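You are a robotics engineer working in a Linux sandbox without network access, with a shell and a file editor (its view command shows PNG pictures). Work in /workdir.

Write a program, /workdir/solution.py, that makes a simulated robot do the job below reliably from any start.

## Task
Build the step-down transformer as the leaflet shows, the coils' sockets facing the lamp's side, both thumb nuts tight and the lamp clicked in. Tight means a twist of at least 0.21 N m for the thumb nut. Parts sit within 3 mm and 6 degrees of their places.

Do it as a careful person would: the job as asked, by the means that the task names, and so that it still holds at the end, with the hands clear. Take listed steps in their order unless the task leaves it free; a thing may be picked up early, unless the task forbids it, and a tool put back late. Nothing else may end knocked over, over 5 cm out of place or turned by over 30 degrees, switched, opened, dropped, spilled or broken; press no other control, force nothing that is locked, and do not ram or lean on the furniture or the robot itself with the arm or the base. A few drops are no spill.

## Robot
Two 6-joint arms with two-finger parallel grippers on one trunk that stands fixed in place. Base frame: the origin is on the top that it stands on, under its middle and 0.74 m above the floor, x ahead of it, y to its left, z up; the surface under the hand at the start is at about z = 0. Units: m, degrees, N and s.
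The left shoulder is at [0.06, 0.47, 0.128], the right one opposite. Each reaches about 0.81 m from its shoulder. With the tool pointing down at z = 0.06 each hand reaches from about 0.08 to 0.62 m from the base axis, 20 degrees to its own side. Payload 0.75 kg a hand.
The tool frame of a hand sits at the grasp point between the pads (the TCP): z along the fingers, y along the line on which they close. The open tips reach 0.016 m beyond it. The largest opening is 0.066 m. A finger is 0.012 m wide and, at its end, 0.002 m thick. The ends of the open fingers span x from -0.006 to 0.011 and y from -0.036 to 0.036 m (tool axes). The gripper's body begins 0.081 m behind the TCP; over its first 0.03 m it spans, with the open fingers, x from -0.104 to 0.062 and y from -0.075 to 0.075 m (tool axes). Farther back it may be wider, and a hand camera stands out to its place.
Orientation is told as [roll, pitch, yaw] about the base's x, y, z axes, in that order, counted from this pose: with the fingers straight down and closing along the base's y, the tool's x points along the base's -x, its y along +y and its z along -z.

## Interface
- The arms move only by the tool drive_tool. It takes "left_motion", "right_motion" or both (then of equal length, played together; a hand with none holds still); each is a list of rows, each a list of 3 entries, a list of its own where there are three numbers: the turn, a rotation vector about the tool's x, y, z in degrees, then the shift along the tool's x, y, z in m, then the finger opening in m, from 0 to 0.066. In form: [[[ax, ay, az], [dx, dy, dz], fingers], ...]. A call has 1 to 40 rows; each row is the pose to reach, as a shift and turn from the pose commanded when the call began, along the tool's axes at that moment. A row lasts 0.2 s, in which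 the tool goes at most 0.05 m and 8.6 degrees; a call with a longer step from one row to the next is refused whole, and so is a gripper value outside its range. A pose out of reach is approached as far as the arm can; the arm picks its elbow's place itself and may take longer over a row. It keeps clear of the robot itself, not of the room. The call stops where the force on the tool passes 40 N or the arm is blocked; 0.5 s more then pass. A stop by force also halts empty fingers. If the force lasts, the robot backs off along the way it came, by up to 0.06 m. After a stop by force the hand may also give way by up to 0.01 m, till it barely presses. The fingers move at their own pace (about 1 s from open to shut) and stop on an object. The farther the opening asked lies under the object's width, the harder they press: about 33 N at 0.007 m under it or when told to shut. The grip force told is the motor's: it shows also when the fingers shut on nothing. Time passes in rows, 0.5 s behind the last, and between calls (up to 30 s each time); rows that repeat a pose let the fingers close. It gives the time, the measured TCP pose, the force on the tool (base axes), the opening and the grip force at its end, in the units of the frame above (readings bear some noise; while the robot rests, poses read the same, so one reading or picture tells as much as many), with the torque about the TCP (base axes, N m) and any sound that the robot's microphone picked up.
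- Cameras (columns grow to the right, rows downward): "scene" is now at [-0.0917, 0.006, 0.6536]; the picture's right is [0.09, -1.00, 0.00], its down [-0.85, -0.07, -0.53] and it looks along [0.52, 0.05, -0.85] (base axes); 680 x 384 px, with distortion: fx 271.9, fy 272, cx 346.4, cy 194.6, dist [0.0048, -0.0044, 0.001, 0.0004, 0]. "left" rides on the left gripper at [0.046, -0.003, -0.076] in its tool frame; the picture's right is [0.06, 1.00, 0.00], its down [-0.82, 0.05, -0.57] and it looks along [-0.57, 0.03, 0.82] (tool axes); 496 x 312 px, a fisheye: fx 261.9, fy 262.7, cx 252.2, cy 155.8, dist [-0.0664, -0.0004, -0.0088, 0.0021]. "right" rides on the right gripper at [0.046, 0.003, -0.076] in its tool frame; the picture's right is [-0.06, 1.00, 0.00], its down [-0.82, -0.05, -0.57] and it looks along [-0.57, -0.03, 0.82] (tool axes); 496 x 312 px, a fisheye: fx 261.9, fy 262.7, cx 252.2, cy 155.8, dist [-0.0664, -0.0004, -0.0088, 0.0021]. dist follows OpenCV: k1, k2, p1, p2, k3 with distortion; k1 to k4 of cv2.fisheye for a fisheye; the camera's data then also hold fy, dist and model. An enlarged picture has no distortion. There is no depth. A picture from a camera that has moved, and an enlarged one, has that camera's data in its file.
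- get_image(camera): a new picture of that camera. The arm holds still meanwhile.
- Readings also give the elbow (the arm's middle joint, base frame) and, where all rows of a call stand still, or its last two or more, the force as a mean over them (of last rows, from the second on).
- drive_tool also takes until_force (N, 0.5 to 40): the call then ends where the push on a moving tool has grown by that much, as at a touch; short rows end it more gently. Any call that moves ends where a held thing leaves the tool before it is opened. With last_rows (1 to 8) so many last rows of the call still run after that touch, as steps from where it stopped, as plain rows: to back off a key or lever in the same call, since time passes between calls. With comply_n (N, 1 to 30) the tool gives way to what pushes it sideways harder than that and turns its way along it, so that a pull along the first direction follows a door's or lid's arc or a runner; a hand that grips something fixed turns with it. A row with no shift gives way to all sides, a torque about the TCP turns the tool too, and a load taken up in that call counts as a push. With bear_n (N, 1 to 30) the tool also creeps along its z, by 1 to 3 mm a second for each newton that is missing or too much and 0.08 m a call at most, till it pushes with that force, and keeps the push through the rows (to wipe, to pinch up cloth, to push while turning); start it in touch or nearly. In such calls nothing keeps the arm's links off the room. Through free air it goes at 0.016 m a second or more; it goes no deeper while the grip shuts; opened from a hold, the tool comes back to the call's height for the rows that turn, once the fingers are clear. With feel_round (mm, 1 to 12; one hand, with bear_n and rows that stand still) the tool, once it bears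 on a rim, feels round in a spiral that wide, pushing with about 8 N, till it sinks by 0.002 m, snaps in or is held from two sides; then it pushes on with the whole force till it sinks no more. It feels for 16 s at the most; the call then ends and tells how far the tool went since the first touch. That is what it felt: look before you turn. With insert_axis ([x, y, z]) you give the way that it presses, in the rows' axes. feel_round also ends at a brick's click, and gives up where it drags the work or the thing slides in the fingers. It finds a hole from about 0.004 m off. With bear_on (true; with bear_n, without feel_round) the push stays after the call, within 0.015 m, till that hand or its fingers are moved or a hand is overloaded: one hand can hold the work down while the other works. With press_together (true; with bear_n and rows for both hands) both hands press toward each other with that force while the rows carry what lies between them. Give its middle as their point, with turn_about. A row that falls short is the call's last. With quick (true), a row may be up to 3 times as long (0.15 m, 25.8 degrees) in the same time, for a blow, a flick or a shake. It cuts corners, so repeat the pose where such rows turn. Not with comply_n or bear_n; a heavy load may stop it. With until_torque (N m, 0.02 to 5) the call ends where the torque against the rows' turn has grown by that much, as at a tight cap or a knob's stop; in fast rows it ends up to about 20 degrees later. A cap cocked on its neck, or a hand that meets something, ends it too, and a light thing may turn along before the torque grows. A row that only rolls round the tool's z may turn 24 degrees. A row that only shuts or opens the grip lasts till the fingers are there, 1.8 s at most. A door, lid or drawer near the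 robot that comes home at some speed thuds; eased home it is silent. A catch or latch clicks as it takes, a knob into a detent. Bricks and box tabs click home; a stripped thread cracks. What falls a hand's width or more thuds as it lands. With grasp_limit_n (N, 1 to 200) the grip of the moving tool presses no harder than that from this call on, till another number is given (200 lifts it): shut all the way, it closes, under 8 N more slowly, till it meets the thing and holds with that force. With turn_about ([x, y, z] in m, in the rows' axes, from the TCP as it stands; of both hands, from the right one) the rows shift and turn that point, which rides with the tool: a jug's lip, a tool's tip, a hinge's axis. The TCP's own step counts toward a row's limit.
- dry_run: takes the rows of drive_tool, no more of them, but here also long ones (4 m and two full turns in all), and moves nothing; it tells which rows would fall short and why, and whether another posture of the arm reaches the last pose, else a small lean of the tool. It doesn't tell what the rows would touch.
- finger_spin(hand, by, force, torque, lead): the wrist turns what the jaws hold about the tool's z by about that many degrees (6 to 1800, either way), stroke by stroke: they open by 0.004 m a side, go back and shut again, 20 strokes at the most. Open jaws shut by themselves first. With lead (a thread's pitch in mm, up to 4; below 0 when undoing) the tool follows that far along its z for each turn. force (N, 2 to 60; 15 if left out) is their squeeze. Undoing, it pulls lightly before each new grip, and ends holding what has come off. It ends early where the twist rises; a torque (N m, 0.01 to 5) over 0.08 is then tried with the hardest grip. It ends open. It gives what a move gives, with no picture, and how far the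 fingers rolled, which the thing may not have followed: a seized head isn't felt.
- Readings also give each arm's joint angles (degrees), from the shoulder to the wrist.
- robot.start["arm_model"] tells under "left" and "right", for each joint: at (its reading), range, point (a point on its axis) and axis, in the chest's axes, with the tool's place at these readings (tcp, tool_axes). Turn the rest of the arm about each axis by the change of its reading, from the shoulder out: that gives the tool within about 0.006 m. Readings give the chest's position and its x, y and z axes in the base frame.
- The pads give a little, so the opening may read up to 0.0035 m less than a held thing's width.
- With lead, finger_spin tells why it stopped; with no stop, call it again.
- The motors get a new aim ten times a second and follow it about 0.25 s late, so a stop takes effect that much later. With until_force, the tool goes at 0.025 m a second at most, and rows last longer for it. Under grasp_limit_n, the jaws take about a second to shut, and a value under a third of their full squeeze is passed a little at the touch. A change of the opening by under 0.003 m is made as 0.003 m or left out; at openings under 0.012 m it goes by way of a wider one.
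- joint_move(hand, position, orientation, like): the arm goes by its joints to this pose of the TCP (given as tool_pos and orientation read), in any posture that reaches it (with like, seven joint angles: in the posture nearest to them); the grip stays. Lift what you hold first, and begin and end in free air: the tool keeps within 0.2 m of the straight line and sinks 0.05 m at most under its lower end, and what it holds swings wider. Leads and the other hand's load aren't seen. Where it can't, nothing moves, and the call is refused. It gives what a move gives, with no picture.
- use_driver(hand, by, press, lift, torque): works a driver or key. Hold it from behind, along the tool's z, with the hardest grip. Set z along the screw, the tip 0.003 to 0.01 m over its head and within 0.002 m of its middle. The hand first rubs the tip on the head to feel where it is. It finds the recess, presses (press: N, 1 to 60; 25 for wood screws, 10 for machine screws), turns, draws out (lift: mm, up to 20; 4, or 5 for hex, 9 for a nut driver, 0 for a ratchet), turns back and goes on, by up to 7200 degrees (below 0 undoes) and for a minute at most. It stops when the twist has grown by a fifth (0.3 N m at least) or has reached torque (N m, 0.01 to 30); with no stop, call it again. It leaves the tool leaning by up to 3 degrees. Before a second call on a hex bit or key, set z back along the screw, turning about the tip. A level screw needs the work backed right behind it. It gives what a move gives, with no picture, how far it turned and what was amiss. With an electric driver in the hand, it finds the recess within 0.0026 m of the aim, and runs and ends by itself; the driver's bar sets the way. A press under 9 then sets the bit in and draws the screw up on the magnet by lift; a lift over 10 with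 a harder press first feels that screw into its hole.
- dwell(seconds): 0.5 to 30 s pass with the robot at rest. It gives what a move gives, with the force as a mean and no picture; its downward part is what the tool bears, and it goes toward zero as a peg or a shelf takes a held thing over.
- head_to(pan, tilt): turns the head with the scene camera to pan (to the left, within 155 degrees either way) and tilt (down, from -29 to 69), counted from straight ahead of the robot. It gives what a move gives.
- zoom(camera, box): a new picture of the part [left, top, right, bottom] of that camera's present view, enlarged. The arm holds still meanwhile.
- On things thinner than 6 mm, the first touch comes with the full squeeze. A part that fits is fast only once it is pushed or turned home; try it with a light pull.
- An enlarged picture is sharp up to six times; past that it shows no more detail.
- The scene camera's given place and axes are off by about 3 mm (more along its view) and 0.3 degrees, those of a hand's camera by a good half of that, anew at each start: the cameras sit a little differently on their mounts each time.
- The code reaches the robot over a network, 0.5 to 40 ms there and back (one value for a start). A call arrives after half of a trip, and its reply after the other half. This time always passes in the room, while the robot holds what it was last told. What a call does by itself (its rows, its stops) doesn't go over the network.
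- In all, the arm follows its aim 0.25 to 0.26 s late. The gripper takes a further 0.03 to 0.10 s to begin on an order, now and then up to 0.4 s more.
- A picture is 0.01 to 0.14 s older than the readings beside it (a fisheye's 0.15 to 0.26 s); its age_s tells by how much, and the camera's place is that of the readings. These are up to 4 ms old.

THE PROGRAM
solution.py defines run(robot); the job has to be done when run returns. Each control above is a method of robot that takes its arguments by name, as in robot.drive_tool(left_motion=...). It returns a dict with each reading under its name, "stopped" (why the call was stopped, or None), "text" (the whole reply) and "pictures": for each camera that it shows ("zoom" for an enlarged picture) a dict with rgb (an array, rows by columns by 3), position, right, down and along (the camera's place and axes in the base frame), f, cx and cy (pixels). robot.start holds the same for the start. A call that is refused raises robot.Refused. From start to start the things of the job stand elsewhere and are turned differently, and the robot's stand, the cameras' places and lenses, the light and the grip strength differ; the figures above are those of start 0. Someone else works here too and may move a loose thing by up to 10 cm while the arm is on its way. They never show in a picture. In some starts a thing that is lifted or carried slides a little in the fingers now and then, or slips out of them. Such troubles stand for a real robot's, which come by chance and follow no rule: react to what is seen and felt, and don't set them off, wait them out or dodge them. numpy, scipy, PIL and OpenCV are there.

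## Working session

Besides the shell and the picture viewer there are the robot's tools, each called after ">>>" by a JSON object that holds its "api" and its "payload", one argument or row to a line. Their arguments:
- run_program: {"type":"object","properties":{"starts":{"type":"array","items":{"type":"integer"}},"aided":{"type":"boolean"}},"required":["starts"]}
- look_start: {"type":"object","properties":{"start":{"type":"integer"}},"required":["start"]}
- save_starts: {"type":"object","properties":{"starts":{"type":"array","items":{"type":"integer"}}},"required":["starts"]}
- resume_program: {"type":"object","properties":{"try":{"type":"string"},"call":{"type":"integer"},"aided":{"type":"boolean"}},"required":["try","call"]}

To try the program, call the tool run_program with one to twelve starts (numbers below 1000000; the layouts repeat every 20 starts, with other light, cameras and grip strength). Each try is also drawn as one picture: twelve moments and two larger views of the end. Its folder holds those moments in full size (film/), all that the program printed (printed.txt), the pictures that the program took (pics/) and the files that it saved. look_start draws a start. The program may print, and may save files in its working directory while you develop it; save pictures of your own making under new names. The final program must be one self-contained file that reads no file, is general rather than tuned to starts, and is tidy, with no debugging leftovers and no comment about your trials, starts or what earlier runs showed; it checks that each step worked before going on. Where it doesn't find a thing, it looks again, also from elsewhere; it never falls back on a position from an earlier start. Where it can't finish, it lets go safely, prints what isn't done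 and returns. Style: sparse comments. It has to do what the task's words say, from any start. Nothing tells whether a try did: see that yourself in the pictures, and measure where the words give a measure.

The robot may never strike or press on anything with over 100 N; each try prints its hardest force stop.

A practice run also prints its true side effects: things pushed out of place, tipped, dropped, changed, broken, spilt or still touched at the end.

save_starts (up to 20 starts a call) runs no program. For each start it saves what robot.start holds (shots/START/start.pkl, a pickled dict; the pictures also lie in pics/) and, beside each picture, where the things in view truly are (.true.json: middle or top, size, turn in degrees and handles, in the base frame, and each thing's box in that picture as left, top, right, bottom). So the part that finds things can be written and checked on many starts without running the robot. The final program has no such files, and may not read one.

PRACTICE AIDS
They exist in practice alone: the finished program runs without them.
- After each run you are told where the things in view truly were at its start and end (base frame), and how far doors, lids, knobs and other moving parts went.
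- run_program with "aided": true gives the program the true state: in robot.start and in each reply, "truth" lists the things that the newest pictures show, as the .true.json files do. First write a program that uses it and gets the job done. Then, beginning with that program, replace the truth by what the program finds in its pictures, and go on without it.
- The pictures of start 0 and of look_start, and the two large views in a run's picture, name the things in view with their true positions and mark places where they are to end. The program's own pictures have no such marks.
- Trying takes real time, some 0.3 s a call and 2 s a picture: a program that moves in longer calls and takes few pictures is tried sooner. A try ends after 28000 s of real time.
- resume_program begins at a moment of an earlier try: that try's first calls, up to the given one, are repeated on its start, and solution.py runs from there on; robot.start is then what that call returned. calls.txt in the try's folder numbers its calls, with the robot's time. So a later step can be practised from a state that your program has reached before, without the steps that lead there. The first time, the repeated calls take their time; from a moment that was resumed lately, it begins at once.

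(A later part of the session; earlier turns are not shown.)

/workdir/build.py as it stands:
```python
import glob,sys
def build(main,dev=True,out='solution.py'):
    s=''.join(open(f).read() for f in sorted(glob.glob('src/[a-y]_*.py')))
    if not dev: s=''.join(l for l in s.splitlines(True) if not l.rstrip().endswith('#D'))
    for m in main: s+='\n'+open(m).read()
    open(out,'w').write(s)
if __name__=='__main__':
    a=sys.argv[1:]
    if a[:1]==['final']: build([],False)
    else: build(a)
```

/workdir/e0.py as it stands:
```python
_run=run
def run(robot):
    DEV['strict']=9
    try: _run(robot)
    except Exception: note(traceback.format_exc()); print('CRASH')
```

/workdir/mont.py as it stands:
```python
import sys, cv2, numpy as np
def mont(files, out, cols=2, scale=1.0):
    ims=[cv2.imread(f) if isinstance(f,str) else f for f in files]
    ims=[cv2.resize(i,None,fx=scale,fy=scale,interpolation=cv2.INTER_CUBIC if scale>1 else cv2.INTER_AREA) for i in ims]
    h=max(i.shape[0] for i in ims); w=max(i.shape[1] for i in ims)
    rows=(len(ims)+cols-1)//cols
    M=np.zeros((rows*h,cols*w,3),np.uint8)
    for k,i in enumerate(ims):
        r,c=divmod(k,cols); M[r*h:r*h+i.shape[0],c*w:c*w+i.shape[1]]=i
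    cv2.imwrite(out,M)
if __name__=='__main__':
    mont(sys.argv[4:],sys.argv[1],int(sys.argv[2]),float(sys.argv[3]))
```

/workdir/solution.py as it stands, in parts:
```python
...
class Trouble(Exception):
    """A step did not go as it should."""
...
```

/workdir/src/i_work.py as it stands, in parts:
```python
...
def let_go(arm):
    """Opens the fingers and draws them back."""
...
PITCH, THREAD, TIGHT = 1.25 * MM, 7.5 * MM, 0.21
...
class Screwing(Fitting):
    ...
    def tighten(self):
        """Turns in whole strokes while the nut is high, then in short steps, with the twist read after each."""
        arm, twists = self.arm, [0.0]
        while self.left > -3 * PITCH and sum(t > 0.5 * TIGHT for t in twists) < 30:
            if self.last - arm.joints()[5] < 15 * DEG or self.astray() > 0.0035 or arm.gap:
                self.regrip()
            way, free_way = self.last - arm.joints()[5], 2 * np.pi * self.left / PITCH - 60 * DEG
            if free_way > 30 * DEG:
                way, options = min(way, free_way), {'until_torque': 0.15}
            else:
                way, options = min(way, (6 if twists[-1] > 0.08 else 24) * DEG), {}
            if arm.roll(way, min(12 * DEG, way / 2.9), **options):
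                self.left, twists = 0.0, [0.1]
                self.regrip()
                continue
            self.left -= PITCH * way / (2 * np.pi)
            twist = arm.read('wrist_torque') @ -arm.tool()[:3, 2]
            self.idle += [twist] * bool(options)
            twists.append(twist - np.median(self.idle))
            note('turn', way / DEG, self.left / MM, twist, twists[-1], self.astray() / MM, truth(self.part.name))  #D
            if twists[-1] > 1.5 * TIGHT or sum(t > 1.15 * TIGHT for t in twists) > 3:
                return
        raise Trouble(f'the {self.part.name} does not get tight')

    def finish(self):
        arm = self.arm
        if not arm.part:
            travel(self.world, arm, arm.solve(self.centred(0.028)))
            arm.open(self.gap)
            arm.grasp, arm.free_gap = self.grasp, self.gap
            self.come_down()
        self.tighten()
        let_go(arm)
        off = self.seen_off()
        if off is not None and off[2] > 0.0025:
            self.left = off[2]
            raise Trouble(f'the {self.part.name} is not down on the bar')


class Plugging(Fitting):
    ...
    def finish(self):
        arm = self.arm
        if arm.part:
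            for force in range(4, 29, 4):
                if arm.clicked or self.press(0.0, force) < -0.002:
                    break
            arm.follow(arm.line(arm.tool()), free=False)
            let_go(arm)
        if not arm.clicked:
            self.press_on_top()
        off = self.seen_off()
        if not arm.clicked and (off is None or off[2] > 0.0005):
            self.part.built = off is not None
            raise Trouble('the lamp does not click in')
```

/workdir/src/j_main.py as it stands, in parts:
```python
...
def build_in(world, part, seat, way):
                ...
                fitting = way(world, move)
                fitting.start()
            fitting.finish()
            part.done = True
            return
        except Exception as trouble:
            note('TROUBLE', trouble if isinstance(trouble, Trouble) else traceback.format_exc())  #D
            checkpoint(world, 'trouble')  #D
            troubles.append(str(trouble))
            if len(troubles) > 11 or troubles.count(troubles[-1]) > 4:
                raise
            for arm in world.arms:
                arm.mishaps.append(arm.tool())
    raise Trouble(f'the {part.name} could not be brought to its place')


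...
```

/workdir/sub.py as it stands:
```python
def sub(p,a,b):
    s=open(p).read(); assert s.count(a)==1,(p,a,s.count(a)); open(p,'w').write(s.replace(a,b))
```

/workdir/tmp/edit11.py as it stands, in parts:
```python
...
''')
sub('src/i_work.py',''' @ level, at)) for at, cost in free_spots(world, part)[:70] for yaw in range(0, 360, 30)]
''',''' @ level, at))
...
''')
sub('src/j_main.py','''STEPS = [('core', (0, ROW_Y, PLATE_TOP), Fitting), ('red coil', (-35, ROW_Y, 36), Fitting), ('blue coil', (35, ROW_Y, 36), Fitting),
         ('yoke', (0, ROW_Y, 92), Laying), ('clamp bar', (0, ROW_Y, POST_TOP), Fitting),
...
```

```bash
cd /workdir && cat > tmp/edit12.py <<'E'
from sub import sub
sub('src/i_work.py','''        """Turns in whole strokes while the nut is high, then in short steps, with the twist read after each."""
''','''        """Turns in whole strokes while the nut is high, then in short steps. Tells the twist that it reached."""
''')
sub('src/i_work.py','''sum(t > 1.15 * TIGHT for t in twists) > 3:
                return
''','''sum(t > 1.15 * TIGHT for t in twists) > 3:
                return max(twists)
''')
sub('src/i_work.py','''        self.tighten()
        let_go(arm)
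''','''        reached = self.tighten()
        let_go(arm)
''')
sub('src/i_work.py','''            raise Trouble(f'the {self.part.name} is not down on the bar')
''','''            raise Trouble(f'the {self.part.name} is not down on the bar')
        print(f'The {self.part.name} is tight at {reached:.2f} N m.')
''')
sub('src/i_work.py','''            raise Trouble('the lamp does not click in')
''','''            raise Trouble('the lamp does not click in')
        print('The lamp clicked in.' if arm.clicked else 'The lamp is down in its socket, but no click was heard.')
''')
sub('src/j_main.py','''            troubles.append(str(trouble))
            if len(troubles) > 11 or troubles.count(troubles[-1]) > 4:
                raise
''','''            troubles.append(str(trouble))
            if len(troubles) > 11 or troubles.count(troubles[-1]) > 4:
                raise
            print(f'Trying the {part.name} again: {trouble}.')
''')
E
./py tmp/edit12.py && python3 build.py final && python3 tmp/unused.py && timeout 500 ./py memrun.py runs/034_start63 | grep -v rss && cp solution.py tmp/final_1.py && cp -r src tmp/src_036 && md5sum solution.py && tail -95 solution.py
```

```text
undefined []
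longest lines [(130, 606), (130, 571), (129, 1483), (129, 1386), (129, 1010), (127, 1799), (126, 1022), (126, 375)]
libs 44
module 92
Trying the red coil again: the red coil is not where it was.
Trying the blue coil again: the right arm was stopped: stopped in row 4 (right hand): the held thing left the tool; the commanded pose is now the measured one.
Trying the yoke again: the left arm was stopped: stopped in row 4 (left hand): the held thing left the tool; the commanded pose is now the measured one.
The left thumb nut is tight at 0.45 N m.
The right thumb nut is tight at 0.50 N m.
The lamp clicked in.
The transformer is built.
peak 182 cpu 54
45055f58c072bea30c052201ccf317a4  solution.py
        if arm.part:
            for force in range(4, 29, 4):
                if arm.clicked or self.press(0.0, force) < -0.002:
                    break
            arm.follow(arm.line(arm.tool()), free=False)
            let_go(arm)
        if not arm.clicked:
            self.press_on_top()
        off = self.seen_off()
        if not arm.clicked and (off is None or off[2] > 0.0005):
            self.part.built = off is not None
            raise Trouble('the lamp does not click in')
        print('The lamp clicked in.' if arm.clicked else 'The lamp is down in its socket, but no click was heard.')


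# ---------------------------------------------------------------- the job

# The leaflet's steps: the part, its seat on the foot in mm, and how it goes there.
STEPS = [('core', (0, ROW_Y, PLATE_TOP), Fitting),
         ('red coil', (-35, ROW_Y, 36), Fitting),
         ('blue coil', (35, ROW_Y, 36), Fitting),
         ('yoke', (0, ROW_Y, 92), Laying),
         ('clamp bar', (0, ROW_Y, POST_TOP), Fitting),
         ('left thumb nut', (-POST_X, ROW_Y, 122), Screwing),
         ('right thumb nut', (POST_X, ROW_Y, 122), Screwing),
         ('lamp', SOCKET + (PLATE_TOP + 0.4,), Plugging)]


def get_ready(world):
    for arm in world.arms:
        q = arm.joints()
        arm.follow([np.r_[0.7 * q[0], PARKED[1:5], 0.7 * q[5]], PARKED], free=False)
        arm.jump(PARKED)
    for pan, tilt in ((0, 62), (0, 55), (15, 62), (-15, 62)):
        world.turn_head(pan, tilt)
        world.foot.T = None
        if world.find_foot() and world.find_leaflet():
            break
    else:
        raise Trouble('the foot and the leaflet can not be made out')
    survey(world)
    left, right = (world.things[f'{side} thumb nut'] for side in ('left', 'right'))
    if left.T is not None and right.T is not None and left.T[1, 3] < right.T[1, 3]:
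        (left.T, left.score), (right.T, right.score) = (right.T, right.score), (left.T, left.score)
    for arm in world.arms:
        calibrate(world, arm)
        park(world, arm)


def build_in(world, part, seat, way):
    """Brings the part to its seat, by way of the table if need be, and begins anew after a trouble."""
    allowed = [g.T[2, 2] < -0.999 for g in part.grasps] if way is Screwing else True
    fitting, troubles = None, []
    for _ in range(24):
        try:
            clear_hands(world)
            survey(world, part)
            if not part.built:
                move = plan(world, part, world.foot.T @ seat, allowed)
                pick(world, move)
                if not move.last:
                    put_down(world, move.arm, move.end, move.end_gap)
                    continue
                fitting = way(world, move)
                fitting.start()
            fitting.finish()
            part.done = True
            return
        except Exception as trouble:
            troubles.append(str(trouble))
            if len(troubles) > 11 or troubles.count(troubles[-1]) > 4:
                raise
            print(f'Trying the {part.name} again: {trouble}.')
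            for arm in world.arms:
                arm.mishaps.append(arm.tool())
    raise Trouble(f'the {part.name} could not be brought to its place')


def build(world):
    for name, place, way in STEPS:
        build_in(world, world.things[name], shift(*np.array(place) * MM), way)


def run(robot):
    world = World(robot)
    try:
        get_ready(world)
        build(world)
    except Exception as trouble:
        print(f'Stopped: {trouble}.')
    for _ in range(3):
        with contextlib.suppress(Trouble):
            clear_hands(world)
    missing = [name for name, _, _ in STEPS if not world.things[name].done]
    print(f'Not done: {", ".join(missing)}.' if missing else 'The transformer is built.')
```

>>> {"api": "run_program", "payload": {
  "starts": [112,113,114,115,116,117,118,119,120,121],
  "aided": false
}}

```text
start 112: the program ran to its end; ended at 682 s after 443 calls; force stops 0; side effects: none; picture: runs/036_start112/film.png
truly, at the start (base frame, m): horseshoe core middle [0.278, 0.245, 0.038], turned 60.0 degrees; red coil middle [0.41, 0.149, 0.025], turned 116.0 degrees; blue coil middle [0.195, -0.092, 0.025], turned -30.0 degrees; core yoke middle [0.296, -0.236, 0.01], turned -23.0 degrees; clamp bar middle [0.149, 0.15, 0.005], turned 80.0 degrees; thumb nut middle [0.434, -0.232, 0.009], turned -18.0 degrees; thumb nut middle [0.377, -0.234, 0.009], turned -87.0 degrees; plug-in lamp middle [0.244, 0.078, 0.014], turned -132.0 degrees; transformer foot middle [0.345, -0.05, 0.066], turned -90.0 degrees; green coil middle [0.42, 0.25, 0.025], turned -82.0 degrees; leaflet middle [0.606, -0.063, 0.133], turned -87.0 degrees
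truly, at the end (base frame, m): horseshoe core middle [0.36, -0.05, 0.054], turned 90.0 degrees; red coil middle [0.36, -0.015, 0.061], turned -90.0 degrees; blue coil middle [0.359, -0.085, 0.061], turned -90.0 degrees; core yoke middle [0.36, -0.05, 0.102], turned 90.0 degrees; clamp bar middle [0.36, -0.05, 0.117], turned 90.0 degrees; thumb nut middle [0.36, 0.032, 0.131], turned -91.0 degrees; thumb nut middle [0.36, -0.132, 0.131], turned 29.0 degrees; plug-in lamp middle [0.308, -0.11, 0.038], turned 172.0 degrees; green coil middle [0.42, 0.25, 0.025], turned -82.0 degrees
Trying the red coil again: the left arm was stopped: stopped in row 1 (left hand): the held thing left the tool; the commanded pose is now the measured one.
The left thumb nut is tight at 0.41 N m.
The right thumb nut is tight at 0.34 N m.
The lamp clicked in.
The transformer is built.

start 113: the program ran to its end; ended at 632 s after 408 calls; force stops 0; side effects: none; picture: runs/036_start113/film.png
truly, at the start (base frame, m): horseshoe core middle [0.301, 0.26, 0.038], turned -43.0 degrees; red coil middle [0.415, -0.069, 0.025], turned 114.0 degrees; blue coil middle [0.438, -0.227, 0.025], turned -125.0 degrees; core yoke middle [0.256, -0.135, 0.01], turned 41.0 degrees; clamp bar middle [0.171, 0.281, 0.005], turned 57.0 degrees; thumb nut middle [0.083, -0.027, 0.009], turned 143.0 degrees; thumb nut middle [0.24, -0.345, 0.009], turned -77.0 degrees; plug-in lamp middle [0.168, 0.139, 0.014], turned -147.0 degrees; transformer foot middle [0.295, 0.05, 0.066], turned -90.0 degrees; leaflet middle [0.576, 0.064, 0.133], turned -91.0 degrees; green coil middle [0.37, 0.35, 0.025], turned -82.0 degrees
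truly, at the end (base frame, m): horseshoe core middle [0.31, 0.05, 0.054], turned -90.0 degrees; red coil middle [0.31, 0.085, 0.061], turned -90.0 degrees; blue coil middle [0.31, 0.015, 0.061], turned -90.0 degrees; core yoke middle [0.311, 0.051, 0.102], turned 91.0 degrees; clamp bar middle [0.31, 0.049, 0.117], turned -90.0 degrees; thumb nut middle [0.31, 0.132, 0.131], turned -138.0 degrees; thumb nut middle [0.31, -0.032, 0.131], turned 69.0 degrees; plug-in lamp middle [0.258, -0.01, 0.038], turned -149.0 degrees; green coil middle [0.37, 0.35, 0.025], turned -82.0 degrees
Trying the clamp bar again: the left arm was stopped: stopped in row 5 (left hand): the held thing left the tool; the commanded pose is now the measured one.
The left thumb nut is tight at 0.37 N m.
The right thumb nut is tight at 0.36 N m.
The lamp clicked in.
The transformer is built.

start 114: the program ran to its end; ended at 649 s after 411 calls; force stops 0; side effects: none; picture: runs/036_start114/film.png
truly, at the start (base frame, m): horseshoe core middle [0.22, -0.01, 0.038], turned -52.0 degrees; red coil middle [0.355, 0.13, 0.025], turned 24.0 degrees; blue coil middle [0.473, -0.158, 0.025], turned 96.0 degrees; core yoke middle [0.412, -0.326, 0.01], turned 138.0 degrees; clamp bar middle [0.233, 0.259, 0.005], turned 114.0 degrees; thumb nut middle [0.263, -0.241, 0.009], turned -175.0 degrees; thumb nut middle [0.494, -0.374, 0.009], turned -66.0 degrees; plug-in lamp middle [0.209, -0.132, 0.014], turned 139.0 degrees; transformer foot middle [0.345, -0.05, 0.066], turned -90.0 degrees; green coil middle [0.42, 0.25, 0.025], turned -82.0 degrees; leaflet middle [0.616, -0.013, 0.133], turned -90.0 degrees
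truly, at the end (base frame, m): horseshoe core middle [0.36, -0.05, 0.054], turned 90.0 degrees; red coil middle [0.36, -0.015, 0.061], turned -90.0 degrees; blue coil middle [0.36, -0.085, 0.061], turned -90.0 degrees; core yoke middle [0.358, -0.05, 0.102], turned -90.0 degrees; clamp bar middle [0.36, -0.05, 0.117], turned -90.0 degrees; thumb nut middle [0.36, 0.032, 0.131], turned 114.0 degrees; thumb nut middle [0.36, -0.132, 0.131], turned 57.0 degrees; plug-in lamp middle [0.308, -0.11, 0.038], turned -180.0 degrees; green coil middle [0.42, 0.25, 0.025], turned -82.0 degrees
The left thumb nut is tight at 0.33 N m.
The right thumb nut is tight at 0.39 N m.
The lamp clicked in.
The transformer is built.

start 115: the program ran to its end; ended at 643 s after 405 calls; force stops 0; side effects: none; picture: runs/036_start115/film.png
truly, at the start (base frame, m): horseshoe core middle [0.407, 0.087, 0.038], turned 91.0 degrees; red coil middle [0.369, 0.225, 0.025], turned 97.0 degrees; blue coil middle [0.355, -0.251, 0.025], turned -119.0 degrees; core yoke middle [0.262, -0.325, 0.01], turned 90.0 degrees; clamp bar middle [0.209, 0.272, 0.005], turned -137.0 degrees; thumb nut middle [0.274, -0.215, 0.009], turned 16.0 degrees; thumb nut middle [0.161, -0.117, 0.009], turned 170.0 degrees; plug-in lamp middle [0.146, 0.027, 0.014], turned 5.0 degrees; transformer foot middle [0.295, 0.0, 0.066], turned -90.0 degrees; leaflet middle [0.572, 0.053, 0.133], turned -92.0 degrees; green coil middle [0.37, 0.3, 0.025], turned -82.0 degrees
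truly, at the end (base frame, m): horseshoe core middle [0.31, -0.001, 0.054], turned 90.0 degrees; red coil middle [0.311, 0.034, 0.061], turned -90.0 degrees; blue coil middle [0.31, -0.036, 0.061], turned -90.0 degrees; core yoke middle [0.31, 0.0, 0.102], turned -90.0 degrees; clamp bar middle [0.31, -0.001, 0.117], turned 90.0 degrees; thumb nut middle [0.31, -0.082, 0.131], turned -71.0 degrees; thumb nut middle [0.31, 0.082, 0.131], turned 51.0 degrees; plug-in lamp middle [0.258, -0.06, 0.038], turned -150.0 degrees; green coil middle [0.37, 0.3, 0.025], turned -82.0 degrees
The left thumb nut is tight at 0.40 N m.
The right thumb nut is tight at 0.38 N m.
The lamp clicked in.
The transformer is built.

start 116: the program ran to its end; ended at 506 s after 339 calls; force stops 0; side effects: none; picture: runs/036_start116/film.png
truly, at the start (base frame, m): horseshoe core middle [0.294, 0.31, 0.038], turned -166.0 degrees; red coil middle [0.424, 0.249, 0.025], turned -104.0 degrees; blue coil middle [0.392, -0.16, 0.025], turned 120.0 degrees; core yoke middle [0.091, 0.071, 0.01], turned -85.0 degrees; clamp bar middle [0.087, 0.292, 0.005], turned -157.0 degrees; thumb nut middle [0.311, -0.122, 0.009], turned 120.0 degrees; thumb nut middle [0.326, -0.328, 0.009], turned 168.0 degrees; plug-in lamp middle [0.161, 0.039, 0.014], turned 101.0 degrees; transformer foot middle [0.295, 0.1, 0.066], turned -90.0 degrees; leaflet middle [0.577, 0.108, 0.133], turned -91.0 degrees; green coil middle [0.37, 0.4, 0.025], turned -82.0 degrees
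truly, at the end (base frame, m): horseshoe core middle [0.31, 0.1, 0.054], turned 90.0 degrees; red coil middle [0.311, 0.135, 0.061], turned -90.0 degrees; blue coil middle [0.311, 0.065, 0.061], turned -90.0 degrees; core yoke middle [0.31, 0.1, 0.102], turned 90.0 degrees; clamp bar middle [0.311, 0.099, 0.117], turned 90.0 degrees; thumb nut middle [0.31, 0.182, 0.131], turned -177.0 degrees; thumb nut middle [0.154, -0.387, 0.009], turned -147.0 degrees; plug-in lamp middle [0.161, 0.039, 0.014], turned 101.0 degrees; green coil middle [0.37, 0.4, 0.025], turned -82.0 degrees
The left thumb nut is tight at 0.36 N m.
Trying the right thumb nut again: the right thumb nut has shifted too far in the fingers.
Trying the right thumb nut again: the right arm does not reach that far.
Trying the right thumb nut again: no hand can bring the right thumb nut to its place.
Trying the right thumb nut again: no hand can bring the right thumb nut to its place.
Trying the right thumb nut again: no hand can bring the right thumb nut to its place.
Trying the right thumb nut again: no hand can bring the right thumb nut to its place.
Stopped: no hand can bring the right thumb nut to its place.
Not done: right thumb nut, lamp.

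start 117: the program ran to its end; ended at 634 s after 426 calls; force stops 0; side effects: none; picture: runs/036_start117/film.png
truly, at the start (base frame, m): horseshoe core middle [0.09, 0.073, 0.038], turned 169.0 degrees; red coil middle [0.439, 0.121, 0.025], turned 159.0 degrees; blue coil middle [0.132, -0.182, 0.025], turned -172.0 degrees; core yoke middle [0.167, -0.336, 0.01], turned 17.0 degrees; clamp bar middle [0.258, 0.285, 0.005], turned 140.0 degrees; thumb nut middle [0.367, -0.23, 0.009], turned -107.0 degrees; thumb nut middle [0.371, -0.294, 0.009], turned 161.0 degrees; plug-in lamp middle [0.314, -0.332, 0.014], turned -109.0 degrees; green coil middle [0.42, 0.25, 0.025], turned -82.0 degrees; transformer foot middle [0.345, -0.05, 0.066], turned -90.0 degrees; leaflet middle [0.62, -0.024, 0.133], turned -93.0 degrees
truly, at the end (base frame, m): horseshoe core middle [0.36, -0.05, 0.054], turned 90.0 degrees; red coil middle [0.36, -0.015, 0.061], turned -90.0 degrees; blue coil middle [0.361, -0.085, 0.061], turned -90.0 degrees; core yoke middle [0.36, -0.05, 0.102], turned -90.0 degrees; clamp bar middle [0.36, -0.049, 0.117], turned -90.0 degrees; thumb nut middle [0.36, 0.032, 0.131], turned 165.0 degrees; thumb nut middle [0.36, -0.132, 0.131], turned -84.0 degrees; plug-in lamp middle [0.308, -0.11, 0.038], turned 177.0 degrees; green coil middle [0.42, 0.25, 0.025], turned -82.0 degrees
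The left thumb nut is tight at 0.43 N m.
The right thumb nut is tight at 0.38 N m.
The lamp clicked in.
The transformer is built.

start 118: the program ran to its end; ended at 611 s after 399 calls; force stops 0; side effects: none; picture: runs/036_start118/film.png
truly, at the start (base frame, m): horseshoe core middle [0.105, 0.062, 0.038], turned -83.0 degrees; red coil middle [0.449, 0.202, 0.025], turned -94.0 degrees; blue coil middle [0.185, -0.1, 0.025], turned 71.0 degrees; core yoke middle [0.387, -0.132, 0.01], turned 114.0 degrees; clamp bar middle [0.224, 0.282, 0.005], turned -38.0 degrees; thumb nut middle [0.283, -0.362, 0.009], turned -165.0 degrees; thumb nut middle [0.487, -0.235, 0.009], turned 115.0 degrees; plug-in lamp middle [0.18, 0.092, 0.014], turned -145.0 degrees; green coil middle [0.42, 0.35, 0.025], turned -82.0 degrees; transformer foot middle [0.345, 0.05, 0.066], turned -90.0 degrees; leaflet middle [0.614, 0.063, 0.133], turned -91.0 degrees
truly, at the end (base frame, m): horseshoe core middle [0.36, 0.05, 0.054], turned -90.0 degrees; red coil middle [0.36, 0.085, 0.061], turned -90.0 degrees; blue coil middle [0.361, 0.015, 0.061], turned -90.0 degrees; core yoke middle [0.358, 0.051, 0.102], turned 90.0 degrees; clamp bar middle [0.359, 0.05, 0.117], turned -90.0 degrees; thumb nut middle [0.36, -0.032, 0.131], turned -40.0 degrees; thumb nut middle [0.36, 0.132, 0.131], turned 168.0 degrees; plug-in lamp middle [0.308, -0.01, 0.038], turned 180.0 degrees; green coil middle [0.42, 0.35, 0.025], turned -82.0 degrees
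The left thumb nut is tight at 0.44 N m.
The right thumb nut is tight at 0.35 N m.
The lamp clicked in.
The transformer is built.

start 119: the program ran to its end; ended at 671 s after 427 calls; force stops 0; side effects: none; picture: runs/036_start119/film.png
truly, at the start (base frame, m): horseshoe core middle [0.46, 0.089, 0.038], turned 55.0 degrees; red coil middle [0.363, 0.228, 0.025], turned 34.0 degrees; blue coil middle [0.149, -0.118, 0.025], turned -175.0 degrees; core yoke middle [0.479, -0.258, 0.01], turned -61.0 degrees; clamp bar middle [0.242, 0.286, 0.005], turned -92.0 degrees; thumb nut middle [0.403, -0.277, 0.009], turned 165.0 degrees; thumb nut middle [0.311, -0.16, 0.009], turned -19.0 degrees; plug-in lamp middle [0.22, -0.047, 0.014], turned -116.0 degrees; green coil middle [0.42, 0.35, 0.025], turned -82.0 degrees; transformer foot middle [0.345, 0.05, 0.066], turned -90.0 degrees; leaflet middle [0.611, 0.076, 0.133], turned -90.0 degrees
truly, at the end (base frame, m): horseshoe core middle [0.36, 0.05, 0.054], turned -90.0 degrees; red coil middle [0.361, 0.085, 0.061], turned -90.0 degrees; blue coil middle [0.361, 0.015, 0.061], turned -90.0 degrees; core yoke middle [0.359, 0.051, 0.102], turned 90.0 degrees; clamp bar middle [0.361, 0.05, 0.117], turned 90.0 degrees; thumb nut middle [0.36, -0.032, 0.131], turned 104.0 degrees; thumb nut middle [0.36, 0.132, 0.131], turned 142.0 degrees; plug-in lamp middle [0.308, -0.01, 0.038], turned 179.0 degrees; green coil middle [0.42, 0.35, 0.025], turned -82.0 degrees
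The left thumb nut is tight at 0.40 N m.
The right thumb nut is tight at 0.36 N m.
The lamp clicked in.
The transformer is built.

start 120: the program ran to its end; ended at 610 s after 412 calls; force stops 0; side effects: none; picture: runs/036_start120/film.png
truly, at the start (base frame, m): horseshoe core middle [0.242, 0.32, 0.038], turned -65.0 degrees; red coil middle [0.411, 0.078, 0.025], turned -45.0 degrees; blue coil middle [0.162, -0.15, 0.025], turned -175.0 degrees; core yoke middle [0.217, -0.255, 0.01], turned -143.0 degrees; clamp bar middle [0.068, 0.227, 0.005], turned -21.0 degrees; thumb nut middle [0.367, -0.143, 0.009], turned 169.0 degrees; thumb nut middle [0.093, 0.047, 0.009], turned -72.0 degrees; plug-in lamp middle [0.18, 0.097, 0.014], turned -105.0 degrees; green coil middle [0.37, 0.35, 0.025], turned -82.0 degrees; transformer foot middle [0.295, 0.05, 0.066], turned -90.0 degrees; leaflet middle [0.564, 0.046, 0.133], turned -90.0 degrees
truly, at the end (base frame, m): horseshoe core middle [0.31, 0.05, 0.054], turned 90.0 degrees; red coil middle [0.311, 0.085, 0.061], turned -90.0 degrees; blue coil middle [0.311, 0.015, 0.061], turned -90.0 degrees; core yoke middle [0.311, 0.05, 0.102], turned -90.0 degrees; clamp bar middle [0.31, 0.051, 0.117], turned -90.0 degrees; thumb nut middle [0.31, -0.032, 0.131], turned -74.0 degrees; thumb nut middle [0.31, 0.132, 0.131], turned 121.0 degrees; plug-in lamp middle [0.258, -0.01, 0.038], turned 179.0 degrees; green coil middle [0.37, 0.35, 0.025], turned -82.0 degrees
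Trying the red coil again: the red coil is not where it was.
The left thumb nut is tight at 0.32 N m.
The right thumb nut is tight at 0.33 N m.
The lamp clicked in.
The transformer is built.

start 121: the program ran to its end; ended at 634 s after 405 calls; force stops 0; side effects: none; picture: runs/036_start121/film.png
truly, at the start (base frame, m): horseshoe core middle [0.098, 0.068, 0.038], turned 133.0 degrees; red coil middle [0.296, 0.284, 0.025], turned 140.0 degrees; blue coil middle [0.321, -0.335, 0.025], turned -51.0 degrees; core yoke middle [0.263, -0.107, 0.01], turned -98.0 degrees; clamp bar middle [0.145, 0.25, 0.005], turned 69.0 degrees; thumb nut middle [0.149, -0.101, 0.009], turned -15.0 degrees; thumb nut middle [0.355, -0.19, 0.009], turned 157.0 degrees; plug-in lamp middle [0.429, -0.209, 0.014], turned 128.0 degrees; transformer foot middle [0.295, 0.1, 0.066], turned -90.0 degrees; leaflet middle [0.564, 0.147, 0.133], turned -88.0 degrees; green coil middle [0.37, 0.4, 0.025], turned -82.0 degrees
truly, at the end (base frame, m): horseshoe core middle [0.31, 0.1, 0.054], turned 90.0 degrees; red coil middle [0.311, 0.135, 0.061], turned -90.0 degrees; blue coil middle [0.31, 0.065, 0.061], turned -90.0 degrees; core yoke middle [0.311, 0.099, 0.102], turned -91.0 degrees; clamp bar middle [0.31, 0.1, 0.117], turned 90.0 degrees; thumb nut middle [0.31, 0.182, 0.131], turned 87.0 degrees; thumb nut middle [0.31, 0.018, 0.131], turned 33.0 degrees; plug-in lamp middle [0.258, 0.04, 0.038], turned 180.0 degrees; green coil middle [0.37, 0.4, 0.025], turned -82.0 degrees
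Trying the blue coil again: the blue coil is not where it was.
The left thumb nut is tight at 0.41 N m.
The right thumb nut is tight at 0.41 N m.
The lamp clicked in.
The transformer is built.
```

View /workdir/runs/036_start116/film.png

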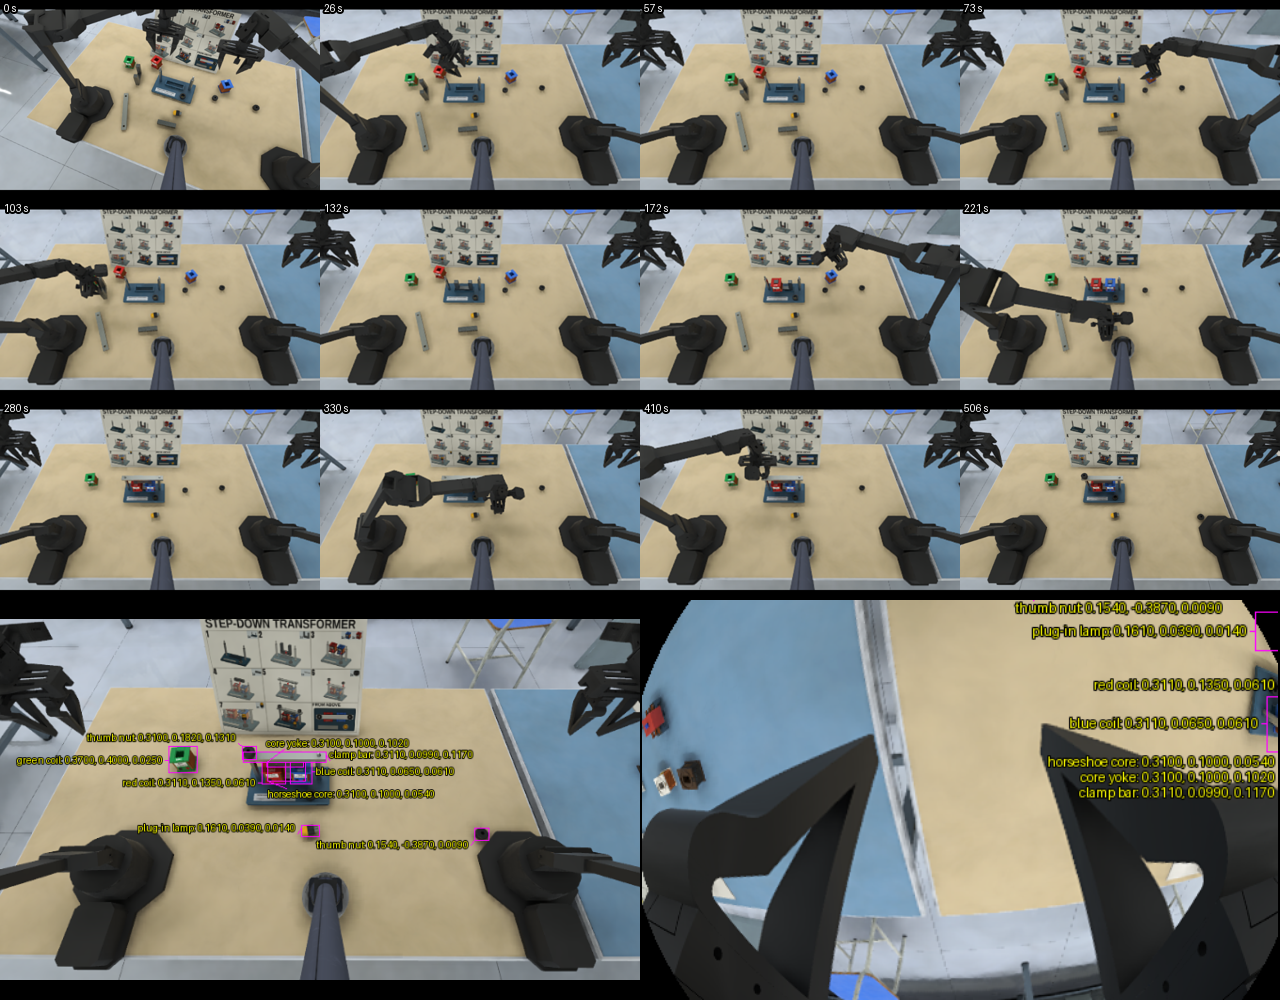

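```bash
cd /workdir; tail -62 runs/036_start116/calls.txt | tr '\n' ';'; ls runs/036_start116 runs/036_start116/pics | tail -50 | tr '\n' ' '
```

```text
278 426.4 s drive_tool;279 427.2 s drive_tool;280 428.3 s drive_tool;281 435.7 s drive_tool;282 436.6 s drive_tool;283 439.3 s drive_tool;284 440.1 s drive_tool;285 441.2 s drive_tool;286 447.6 s drive_tool;287 448.5 s drive_tool;288 451.2 s drive_tool;289 452.0 s drive_tool;290 452.7 s drive_tool;291 453.9 s drive_tool;292 455.0 s drive_tool;293 456.2 s drive_tool;294 457.4 s drive_tool;295 458.5 s drive_tool;296 459.7 s drive_tool;297 461.4 s drive_tool;298 461.4 s zoom;299 461.5 s zoom;300 465.4 s drive_tool;301 465.4 s zoom;302 465.7 s zoom;303 465.8 s zoom;304 469.1 s drive_tool;305 469.9 s drive_tool;306 469.9 s zoom;307 471.3 s drive_tool;308 472.0 s drive_tool;309 472.8 s drive_tool;310 473.5 s drive_tool;311 474.7 s drive_tool;312 476.2 s drive_tool;313 476.2 s zoom;314 480.9 s drive_tool;315 483.1 s drive_tool;316 483.1 s zoom;317 483.2 s zoom;318 487.2 s drive_tool;319 487.3 s zoom;320 487.3 s zoom;321 491.2 s drive_tool;322 496.7 s drive_tool;323 501.0 s drive_tool;324 501.0 s zoom;325 501.4 s zoom;326 501.4 s zoom;327 501.6 s zoom;328 502.3 s zoom;329 502.6 s zoom;330 502.8 s zoom;331 503.5 s zoom;332 503.7 s zoom;333 503.8 s zoom;334 504.5 s zoom;335 504.8 s zoom;336 504.9 s zoom;337 505.4 s zoom;338 505.7 s zoom;339 505.8 s zoom;340_zoom.json 340_zoom.png 341_zoom.json 341_zoom.png 342_zoom.json 342_zoom.png 345_zoom.json 345_zoom.png 352_zoom.json 352_zoom.png 355_zoom.json 355_zoom.png 356_zoom.json 356_zoom.png 359_zoom.json 359_zoom.png 360_zoom.json 360_zoom.png 364_zoom.json 364_zoom.png 365_zoom.json 365_zoom.png 366_zoom.json 366_zoom.png 367_zoom.json 367_zoom.png 368_zoom.json 368_zoom.png 369_zoom.json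 369_zoom.png 370_zoom.json 370_zoom.png 371_zoom.json 371_zoom.png 372_zoom.json 372_zoom.png 373_zoom.json 373_zoom.png 374_zoom.json 374_zoom.png 375_zoom.json 375_zoom.png 376_zoom.json 376_zoom.png 377_zoom.json 377_zoom.png 378_zoom.json 378_zoom.png 379_zoom.json 379_zoom.png 
```

```bash
cd /workdir && python3 build.py z_dev.py e0.py && ./py mont.py tmp/a.png 4 0.7 $(ls runs/036_start116/pics/{345,352,355,356,359,360,364,365}_zoom.png)
```

```text
(no output)
```

>>> {"api": "run_program", "payload": {
  "starts": [116],
  "aided": true
}}

```text
start 116: the program ran to its end; ended at 741 s after 469 calls; force stops 0; side effects: none; picture: runs/037_start116/film.png
truly, at the start (base frame, m): horseshoe core middle [0.294, 0.31, 0.038], turned -166.0 degrees; red coil middle [0.424, 0.249, 0.025], turned -104.0 degrees; blue coil middle [0.392, -0.16, 0.025], turned 120.0 degrees; core yoke middle [0.091, 0.071, 0.01], turned -85.0 degrees; clamp bar middle [0.087, 0.292, 0.005], turned -157.0 degrees; thumb nut middle [0.311, -0.122, 0.009], turned 120.0 degrees; thumb nut middle [0.326, -0.328, 0.009], turned 168.0 degrees; plug-in lamp middle [0.161, 0.039, 0.014], turned 101.0 degrees; transformer foot middle [0.295, 0.1, 0.066], turned -90.0 degrees; leaflet middle [0.577, 0.108, 0.133], turned -91.0 degrees; green coil middle [0.37, 0.4, 0.025], turned -82.0 degrees
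truly, at the end (base frame, m): horseshoe core middle [0.31, 0.1, 0.054], turned 90.0 degrees; red coil middle [0.31, 0.135, 0.061], turned -90.0 degrees; blue coil middle [0.31, 0.065, 0.061], turned -90.0 degrees; core yoke middle [0.311, 0.1, 0.102], turned 90.0 degrees; clamp bar middle [0.31, 0.1, 0.117], turned 90.0 degrees; thumb nut middle [0.31, 0.182, 0.131], turned -173.0 degrees; thumb nut middle [0.31, 0.018, 0.131], turned 53.0 degrees; plug-in lamp middle [0.258, 0.04, 0.038], turned 155.0 degrees; green coil middle [0.37, 0.4, 0.025], turned -82.0 degrees
Trying the yoke again: the yoke is not where it was.
The left thumb nut is tight at 0.34 N m.
Trying the right thumb nut again: the right thumb nut has shifted too far in the fingers.
The right thumb nut is tight at 0.35 N m.
The lamp clicked in.
The transformer is built.
```

View /workdir/tmp/a.png

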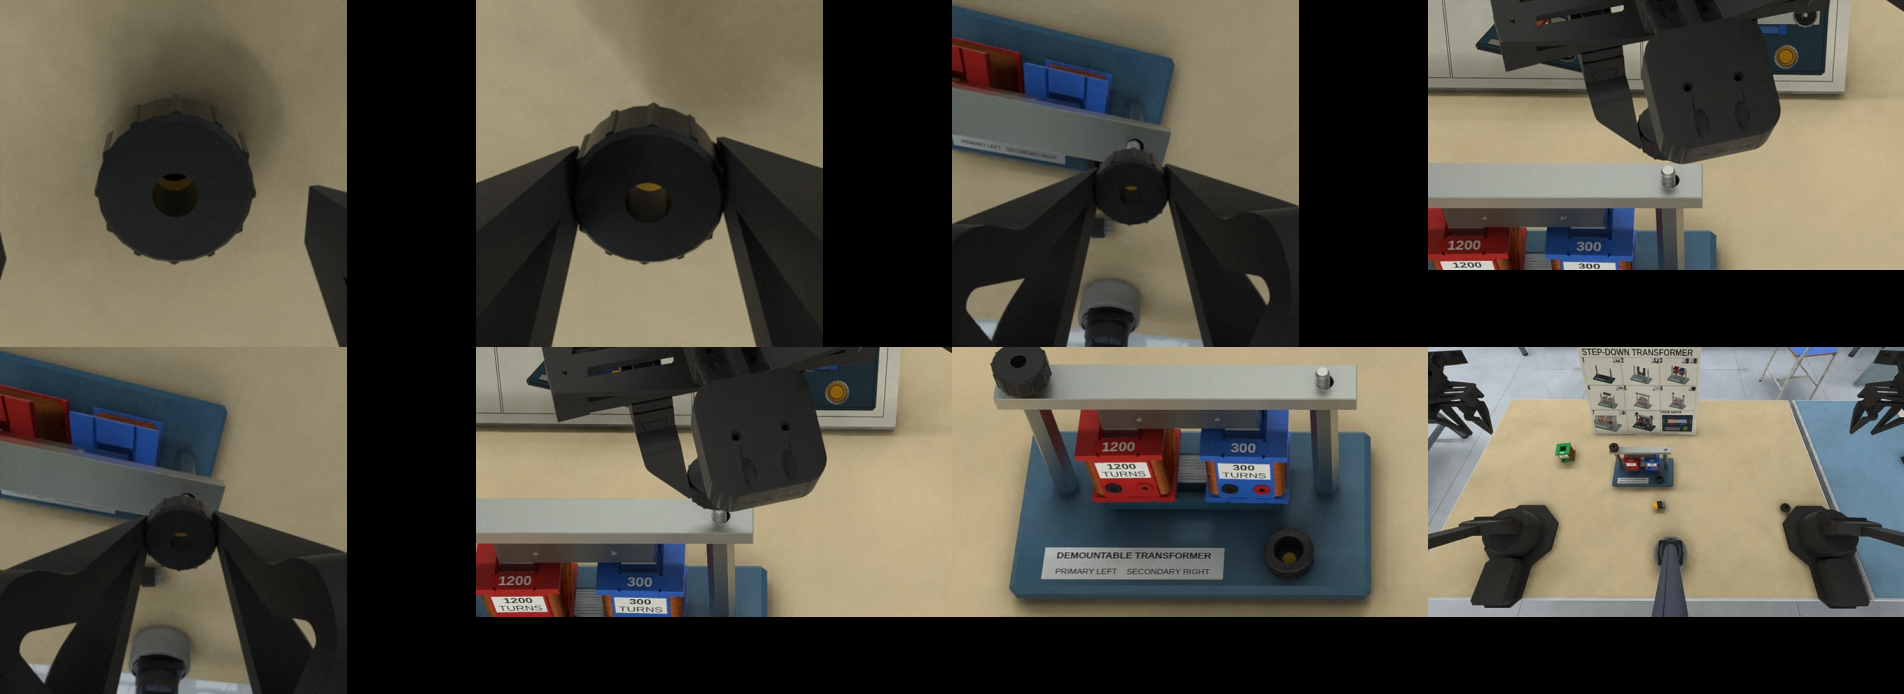

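```bash
cd /workdir; sed -n '/CHECKPOINT right thumb nut/,/CHECKPOINT lamp/p' runs/037_start116/log.txt | grep -v " turn " | cut -c1-300 | head -90
```

```text
305 CHECKPOINT right thumb nut t=472 real=360
305 route 0 0.00 18.13 25.00
307 check foot (0.83 873.32) [0 -0.2 -0.1] ()
309 confirm right thumb nut 0.75 [0 0 0 0 0 0] (([310 182 131] -173.00 0) ([326 -328 9] 168.00 0))
309 legs ((r 0 [327.6 -328 0] [0 0 1] 0.00) (r 0 [312 18.2 122] [0 0 1] 1.08))
309 PLAN right thumb nut True 1.08 right g0 at[ 0.  0. 21.] y[ 0. -1.  0.] z[ 0.  0. -1.] | gap51 p[ 327.6 -328.    -0. ] q[ 29   4 129  -1  46 -24] | gap51 p[312.   18.2 122. ] q[ 64  44  38  -1  96 -28]
309 route 0 0.00 25.00 18.00
312 part right thumb nut 0.69 [-1.5 -0.3 -1.2 -0.1 0.1 4] (([310 182 131] -173.00 0) ([326 -328 9] 168.00 0))
313 settle [-0.2 0 -4.8 0 -0.2 0]
314 settle [0.2 0.7 -0.8 0.1 0 -0.1]
315 closed 28.10 32.60 [-0.1 -0.5 -0.4 0 -0.2 0]
317 held right thumb nut [79 97.3 0 0 0 0 0 0] grip [-0.3 -0.5 0.3 0.2 0.1 0] arm [0 0 0 0 0 0] foot [0 0 0] bar [0 0 0] (([310 182 131] -173.00 0) ([327 -328 32] 168.00 0))
317 CHECKPOINT picked right thumb nut t=486 real=368
317 rolls -132.00 132.00
317 suits [4.7 126.7 5 137.7 5 148.7 5 156.7]
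317 route 1 0.00 21.16 22.00
321 held right thumb nut [73.3 97.7 70.2 235.5 65.3 9.2 92.1 115.6] grip [0.2 -0.1 -0.4 0.3 0.7 0] arm [-0.3 -2 0.1 -0.3 -0.2 0] foot [-0.1 0.3 0.1] bar [0.3 0 0.1] (([310 182 131] -173.00 0) ([314 17 162] -53.00 0))
321 held right thumb nut [72.4 98.3 70.2 235.5 69.9 9.3 92.1 115.6] grip [0.3 -0.1 -0.6 0.2 -1.6 0] arm [-0.3 -1.9 0.1 -0.3 -0.2 0] foot [-0.1 0.2 0.1] bar [0.4 0 0.1] (([310 182 131] -173.00 0) ([314 17 162] -53.00 0))
321 held right thumb nut [60.7 93.5 71 235.5 49.2 9.5 92.1 115.6] grip [-0.2 0.2 -0.5 0.1 0 0] arm [-0.4 -2 0 -0.3 -0.2 0] foot [-0.1 0.2 0.1] bar [0.4 0 0.1] (([310 182 131] -173.00 0) ([314 17 162] -53.00 0))
321 held right thumb nut [73.3 97.7 70.2 235.5 65.3 9.2 92.1 115.6] grip [0.2 -0.1 -0.4 0.3 0.7 0] arm [-0.3 -2 0.1 -0.3 -0.2 0] foot [-0.1 0.3 0.1] bar [0.3 0 0.1] (([310 182 131] -173.00 0) ([314 17 162] -53.00 0))
321 raise the right thumb nut has shifted too far in the fingers
321 TROUBLE the right thumb nut has shifted too far in the fingers
321 CHECKPOINT trouble t=493 real=376
322 suits [5 4.1 5 15.2 5 26.2 5 34.1]
322 suits [5 4.1 5 15.2 5 26.2 5 34.1]
322 route 1 0.00 25.00 22.00
324 held right thumb nut [78.4 98 0 0 0 0 0 0] grip [0.6 -1.8 0.4 0.2 -0.7 0.1] arm [0 0 0 0 0 0] foot [0 0 0] bar [0 0 0] (([310 182 131] -173.00 0) ([202 -56 32] -53.00 1))
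324 suits [5 4.6 5 15.6 5 26.6 5 34.6]
325 settle [-1.6 -0.5 -0.6 -0.1 0.1 0.2]
328 route 0 0.00 15.98 25.00
331 check foot (0.85 873.32) [0.1 -0.3 -0.1] ()
333 confirm right thumb nut 0.83 [3.7 -0.5 0 0 0 0] (([310 182 131] -173.00 0) ([202 -61 9] -53.00 0))
333 legs ((l 0 [203.7 -60.5 0] [0 0 1] 0.00) (l 0 [312 18.2 122] [0 0 1] 0.00))
333 PLAN right thumb nut True 0.00 left g0 at[ 0.  0. 21.] y[ 0. -1.  0.] z[ 0.  0. -1.] | gap51 p[203.7 -60.5  -0. ] q[-76  47  57   2  75 -28] | gap51 p[312.   18.2 122. ] q[-62  34  56   2  89  30]
333 route 1 0.00 25.00 18.00
337 part right thumb nut 0.70 [0.5 -0.4 -0.7 0 0.1 4] (([310 182 131] -173.00 0) ([202 -61 9] -53.00 0))
338 settle [-1.4 0.7 -5.3 0.2 0.1 0.3]
339 settle [-1.1 0.2 0.1 -0.1 -0.1 0]
340 closed 28.10 32.70 [0.7 -0.4 -0.5 0 0.1 0]
342 held right thumb nut [84.4 95.3 0 0 0 0 0 0] grip [0.5 0.5 -0.1 -0.2 0.1 0] arm [0 0 0 0 0 0] foot [0 0 0] bar [0 0 0] (([310 182 131] -173.00 0) ([202 -60 29] -53.00 0))
342 CHECKPOINT picked right thumb nut t=527 real=394
342 rolls -132.00 132.00
342 suits [5 126.4 5 137.4 5 148.4 5 156.4]
342 route 1 0.00 19.53 22.00
346 held right thumb nut [82.5 95.2 81.3 228.1 74.3 26.9 85.5 125.2] grip [0.1 -0.1 -0.2 0 0.3 0] arm [0.3 -0.3 0 0 -0.1 0] foot [0 0.1 0] bar [0.4 -0.3 -0.1] (([310 182 131] -173.00 0) ([311 18 163] 60.00 0))
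346 suits [5 126.2 5 137.2 5 148.2 5 156.2]
349 held right thumb nut [80.1 95.4 80.7 229.2 73 26.9 83.6 138.3] grip [-0.2 0.4 0 -0.1 0.1 0] arm [0.7 -0.4 -0.2 0 -0.1 0] foot [0 0 0.1] bar [0.3 -0.3 0] (([310 182 131] -173.00 0) ([310 18 157] 60.00 0))
349 suits [5 126.4 5 137.4 5 148.4 5 156.4]
350 settle [0.1 0.2 4.1 0 -0.1 0.1]
351 settle [0.3 -0.5 1.3 -0.1 -0.1 0]
352 settle [-0.4 0.9 0.3 0.3 0.1 0.1]
353 settle [0.8 -0.5 -1.7 -0.1 -0.2 0]
354 press 3.00 0 [0 0 0] [0.5 -0.1 7.9 -0.3 -0.1 0] (4.50 -7.90 2.70)
356 pulled 0.06 6.35 (0.10 1.00 -6.20)
360 settle [-1.1 2 -0.4 0.8 0.6 0.8]
361 settle [-0.2 1.8 -3.5 0.4 0 0.2]
362 settle [0 0.3 0.1 0 0 0.1]
366 settle [0.6 -1.5 -0.7 -0.1 0.2 1.2]
367 settle [0.4 -0.9 -1.5 0 0.2 0.1]
371 settle [-1.4 0.8 0 0 0.1 0.7]
372 settle [-1.2 0.2 1.3 0.1 0.1 -0.1]
376 settle [1.1 -0.9 0 -0.1 -0.1 1]
377 settle [0.9 -0.4 -0.5 0 0.1 0]
381 settle [-1.3 0.6 -0.4 -0.2 -0.1 1]
382 settle [-1.4 0.2 0.5 -0.3 -0.1 -0.2]
383 settle [-0.9 0.8 0.1 0.3 0.1 -0.2]
387 settle [1.8 -0.6 -1.3 -0.1 0.1 1.2]
388 settle [1.2 0.6 -1.6 0.1 -0.1 0]
389 settle [-0.6 0 -1.5 0.2 0 -0.2]
393 settle [-0.2 -2.5 -0.2 -0.3 0 1.1]
394 settle [0.6 0 0.7 -0.2 -0.1 0.1]
398 settle [1 2.8 1.5 0.2 -0.2 1.3]
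399 settle [0.5 0.3 2.2 -0.1 -0.2 0.2]
400 settle [0.1 -0.2 -0.8 0.1 0.1 0]
409 held right thumb nut [67.4 109.9 83.8 139.2 81.2 90.2 84.8 183.6] grip [-0.9 0.5 1.1 -0.3 0.8 0] arm [-0.3 -0.6 0.6 0 -0.1 0] foot [0 0.1 -0.1] bar [0.4 -0.1 0.1] (([310 182 131] -173.00 0) ([310 18 131] 53.00 0))
409 RESULT right thumb nut 0.74 [-0.1 0 -0.6 -0.7 0.4 0.1] (([310 182 131] -173.00 0) ([310 18 131] 53.00 0)) (([295 100 66] -90.00 0))
409 CHECKPOINT lamp t=650 real=499
```

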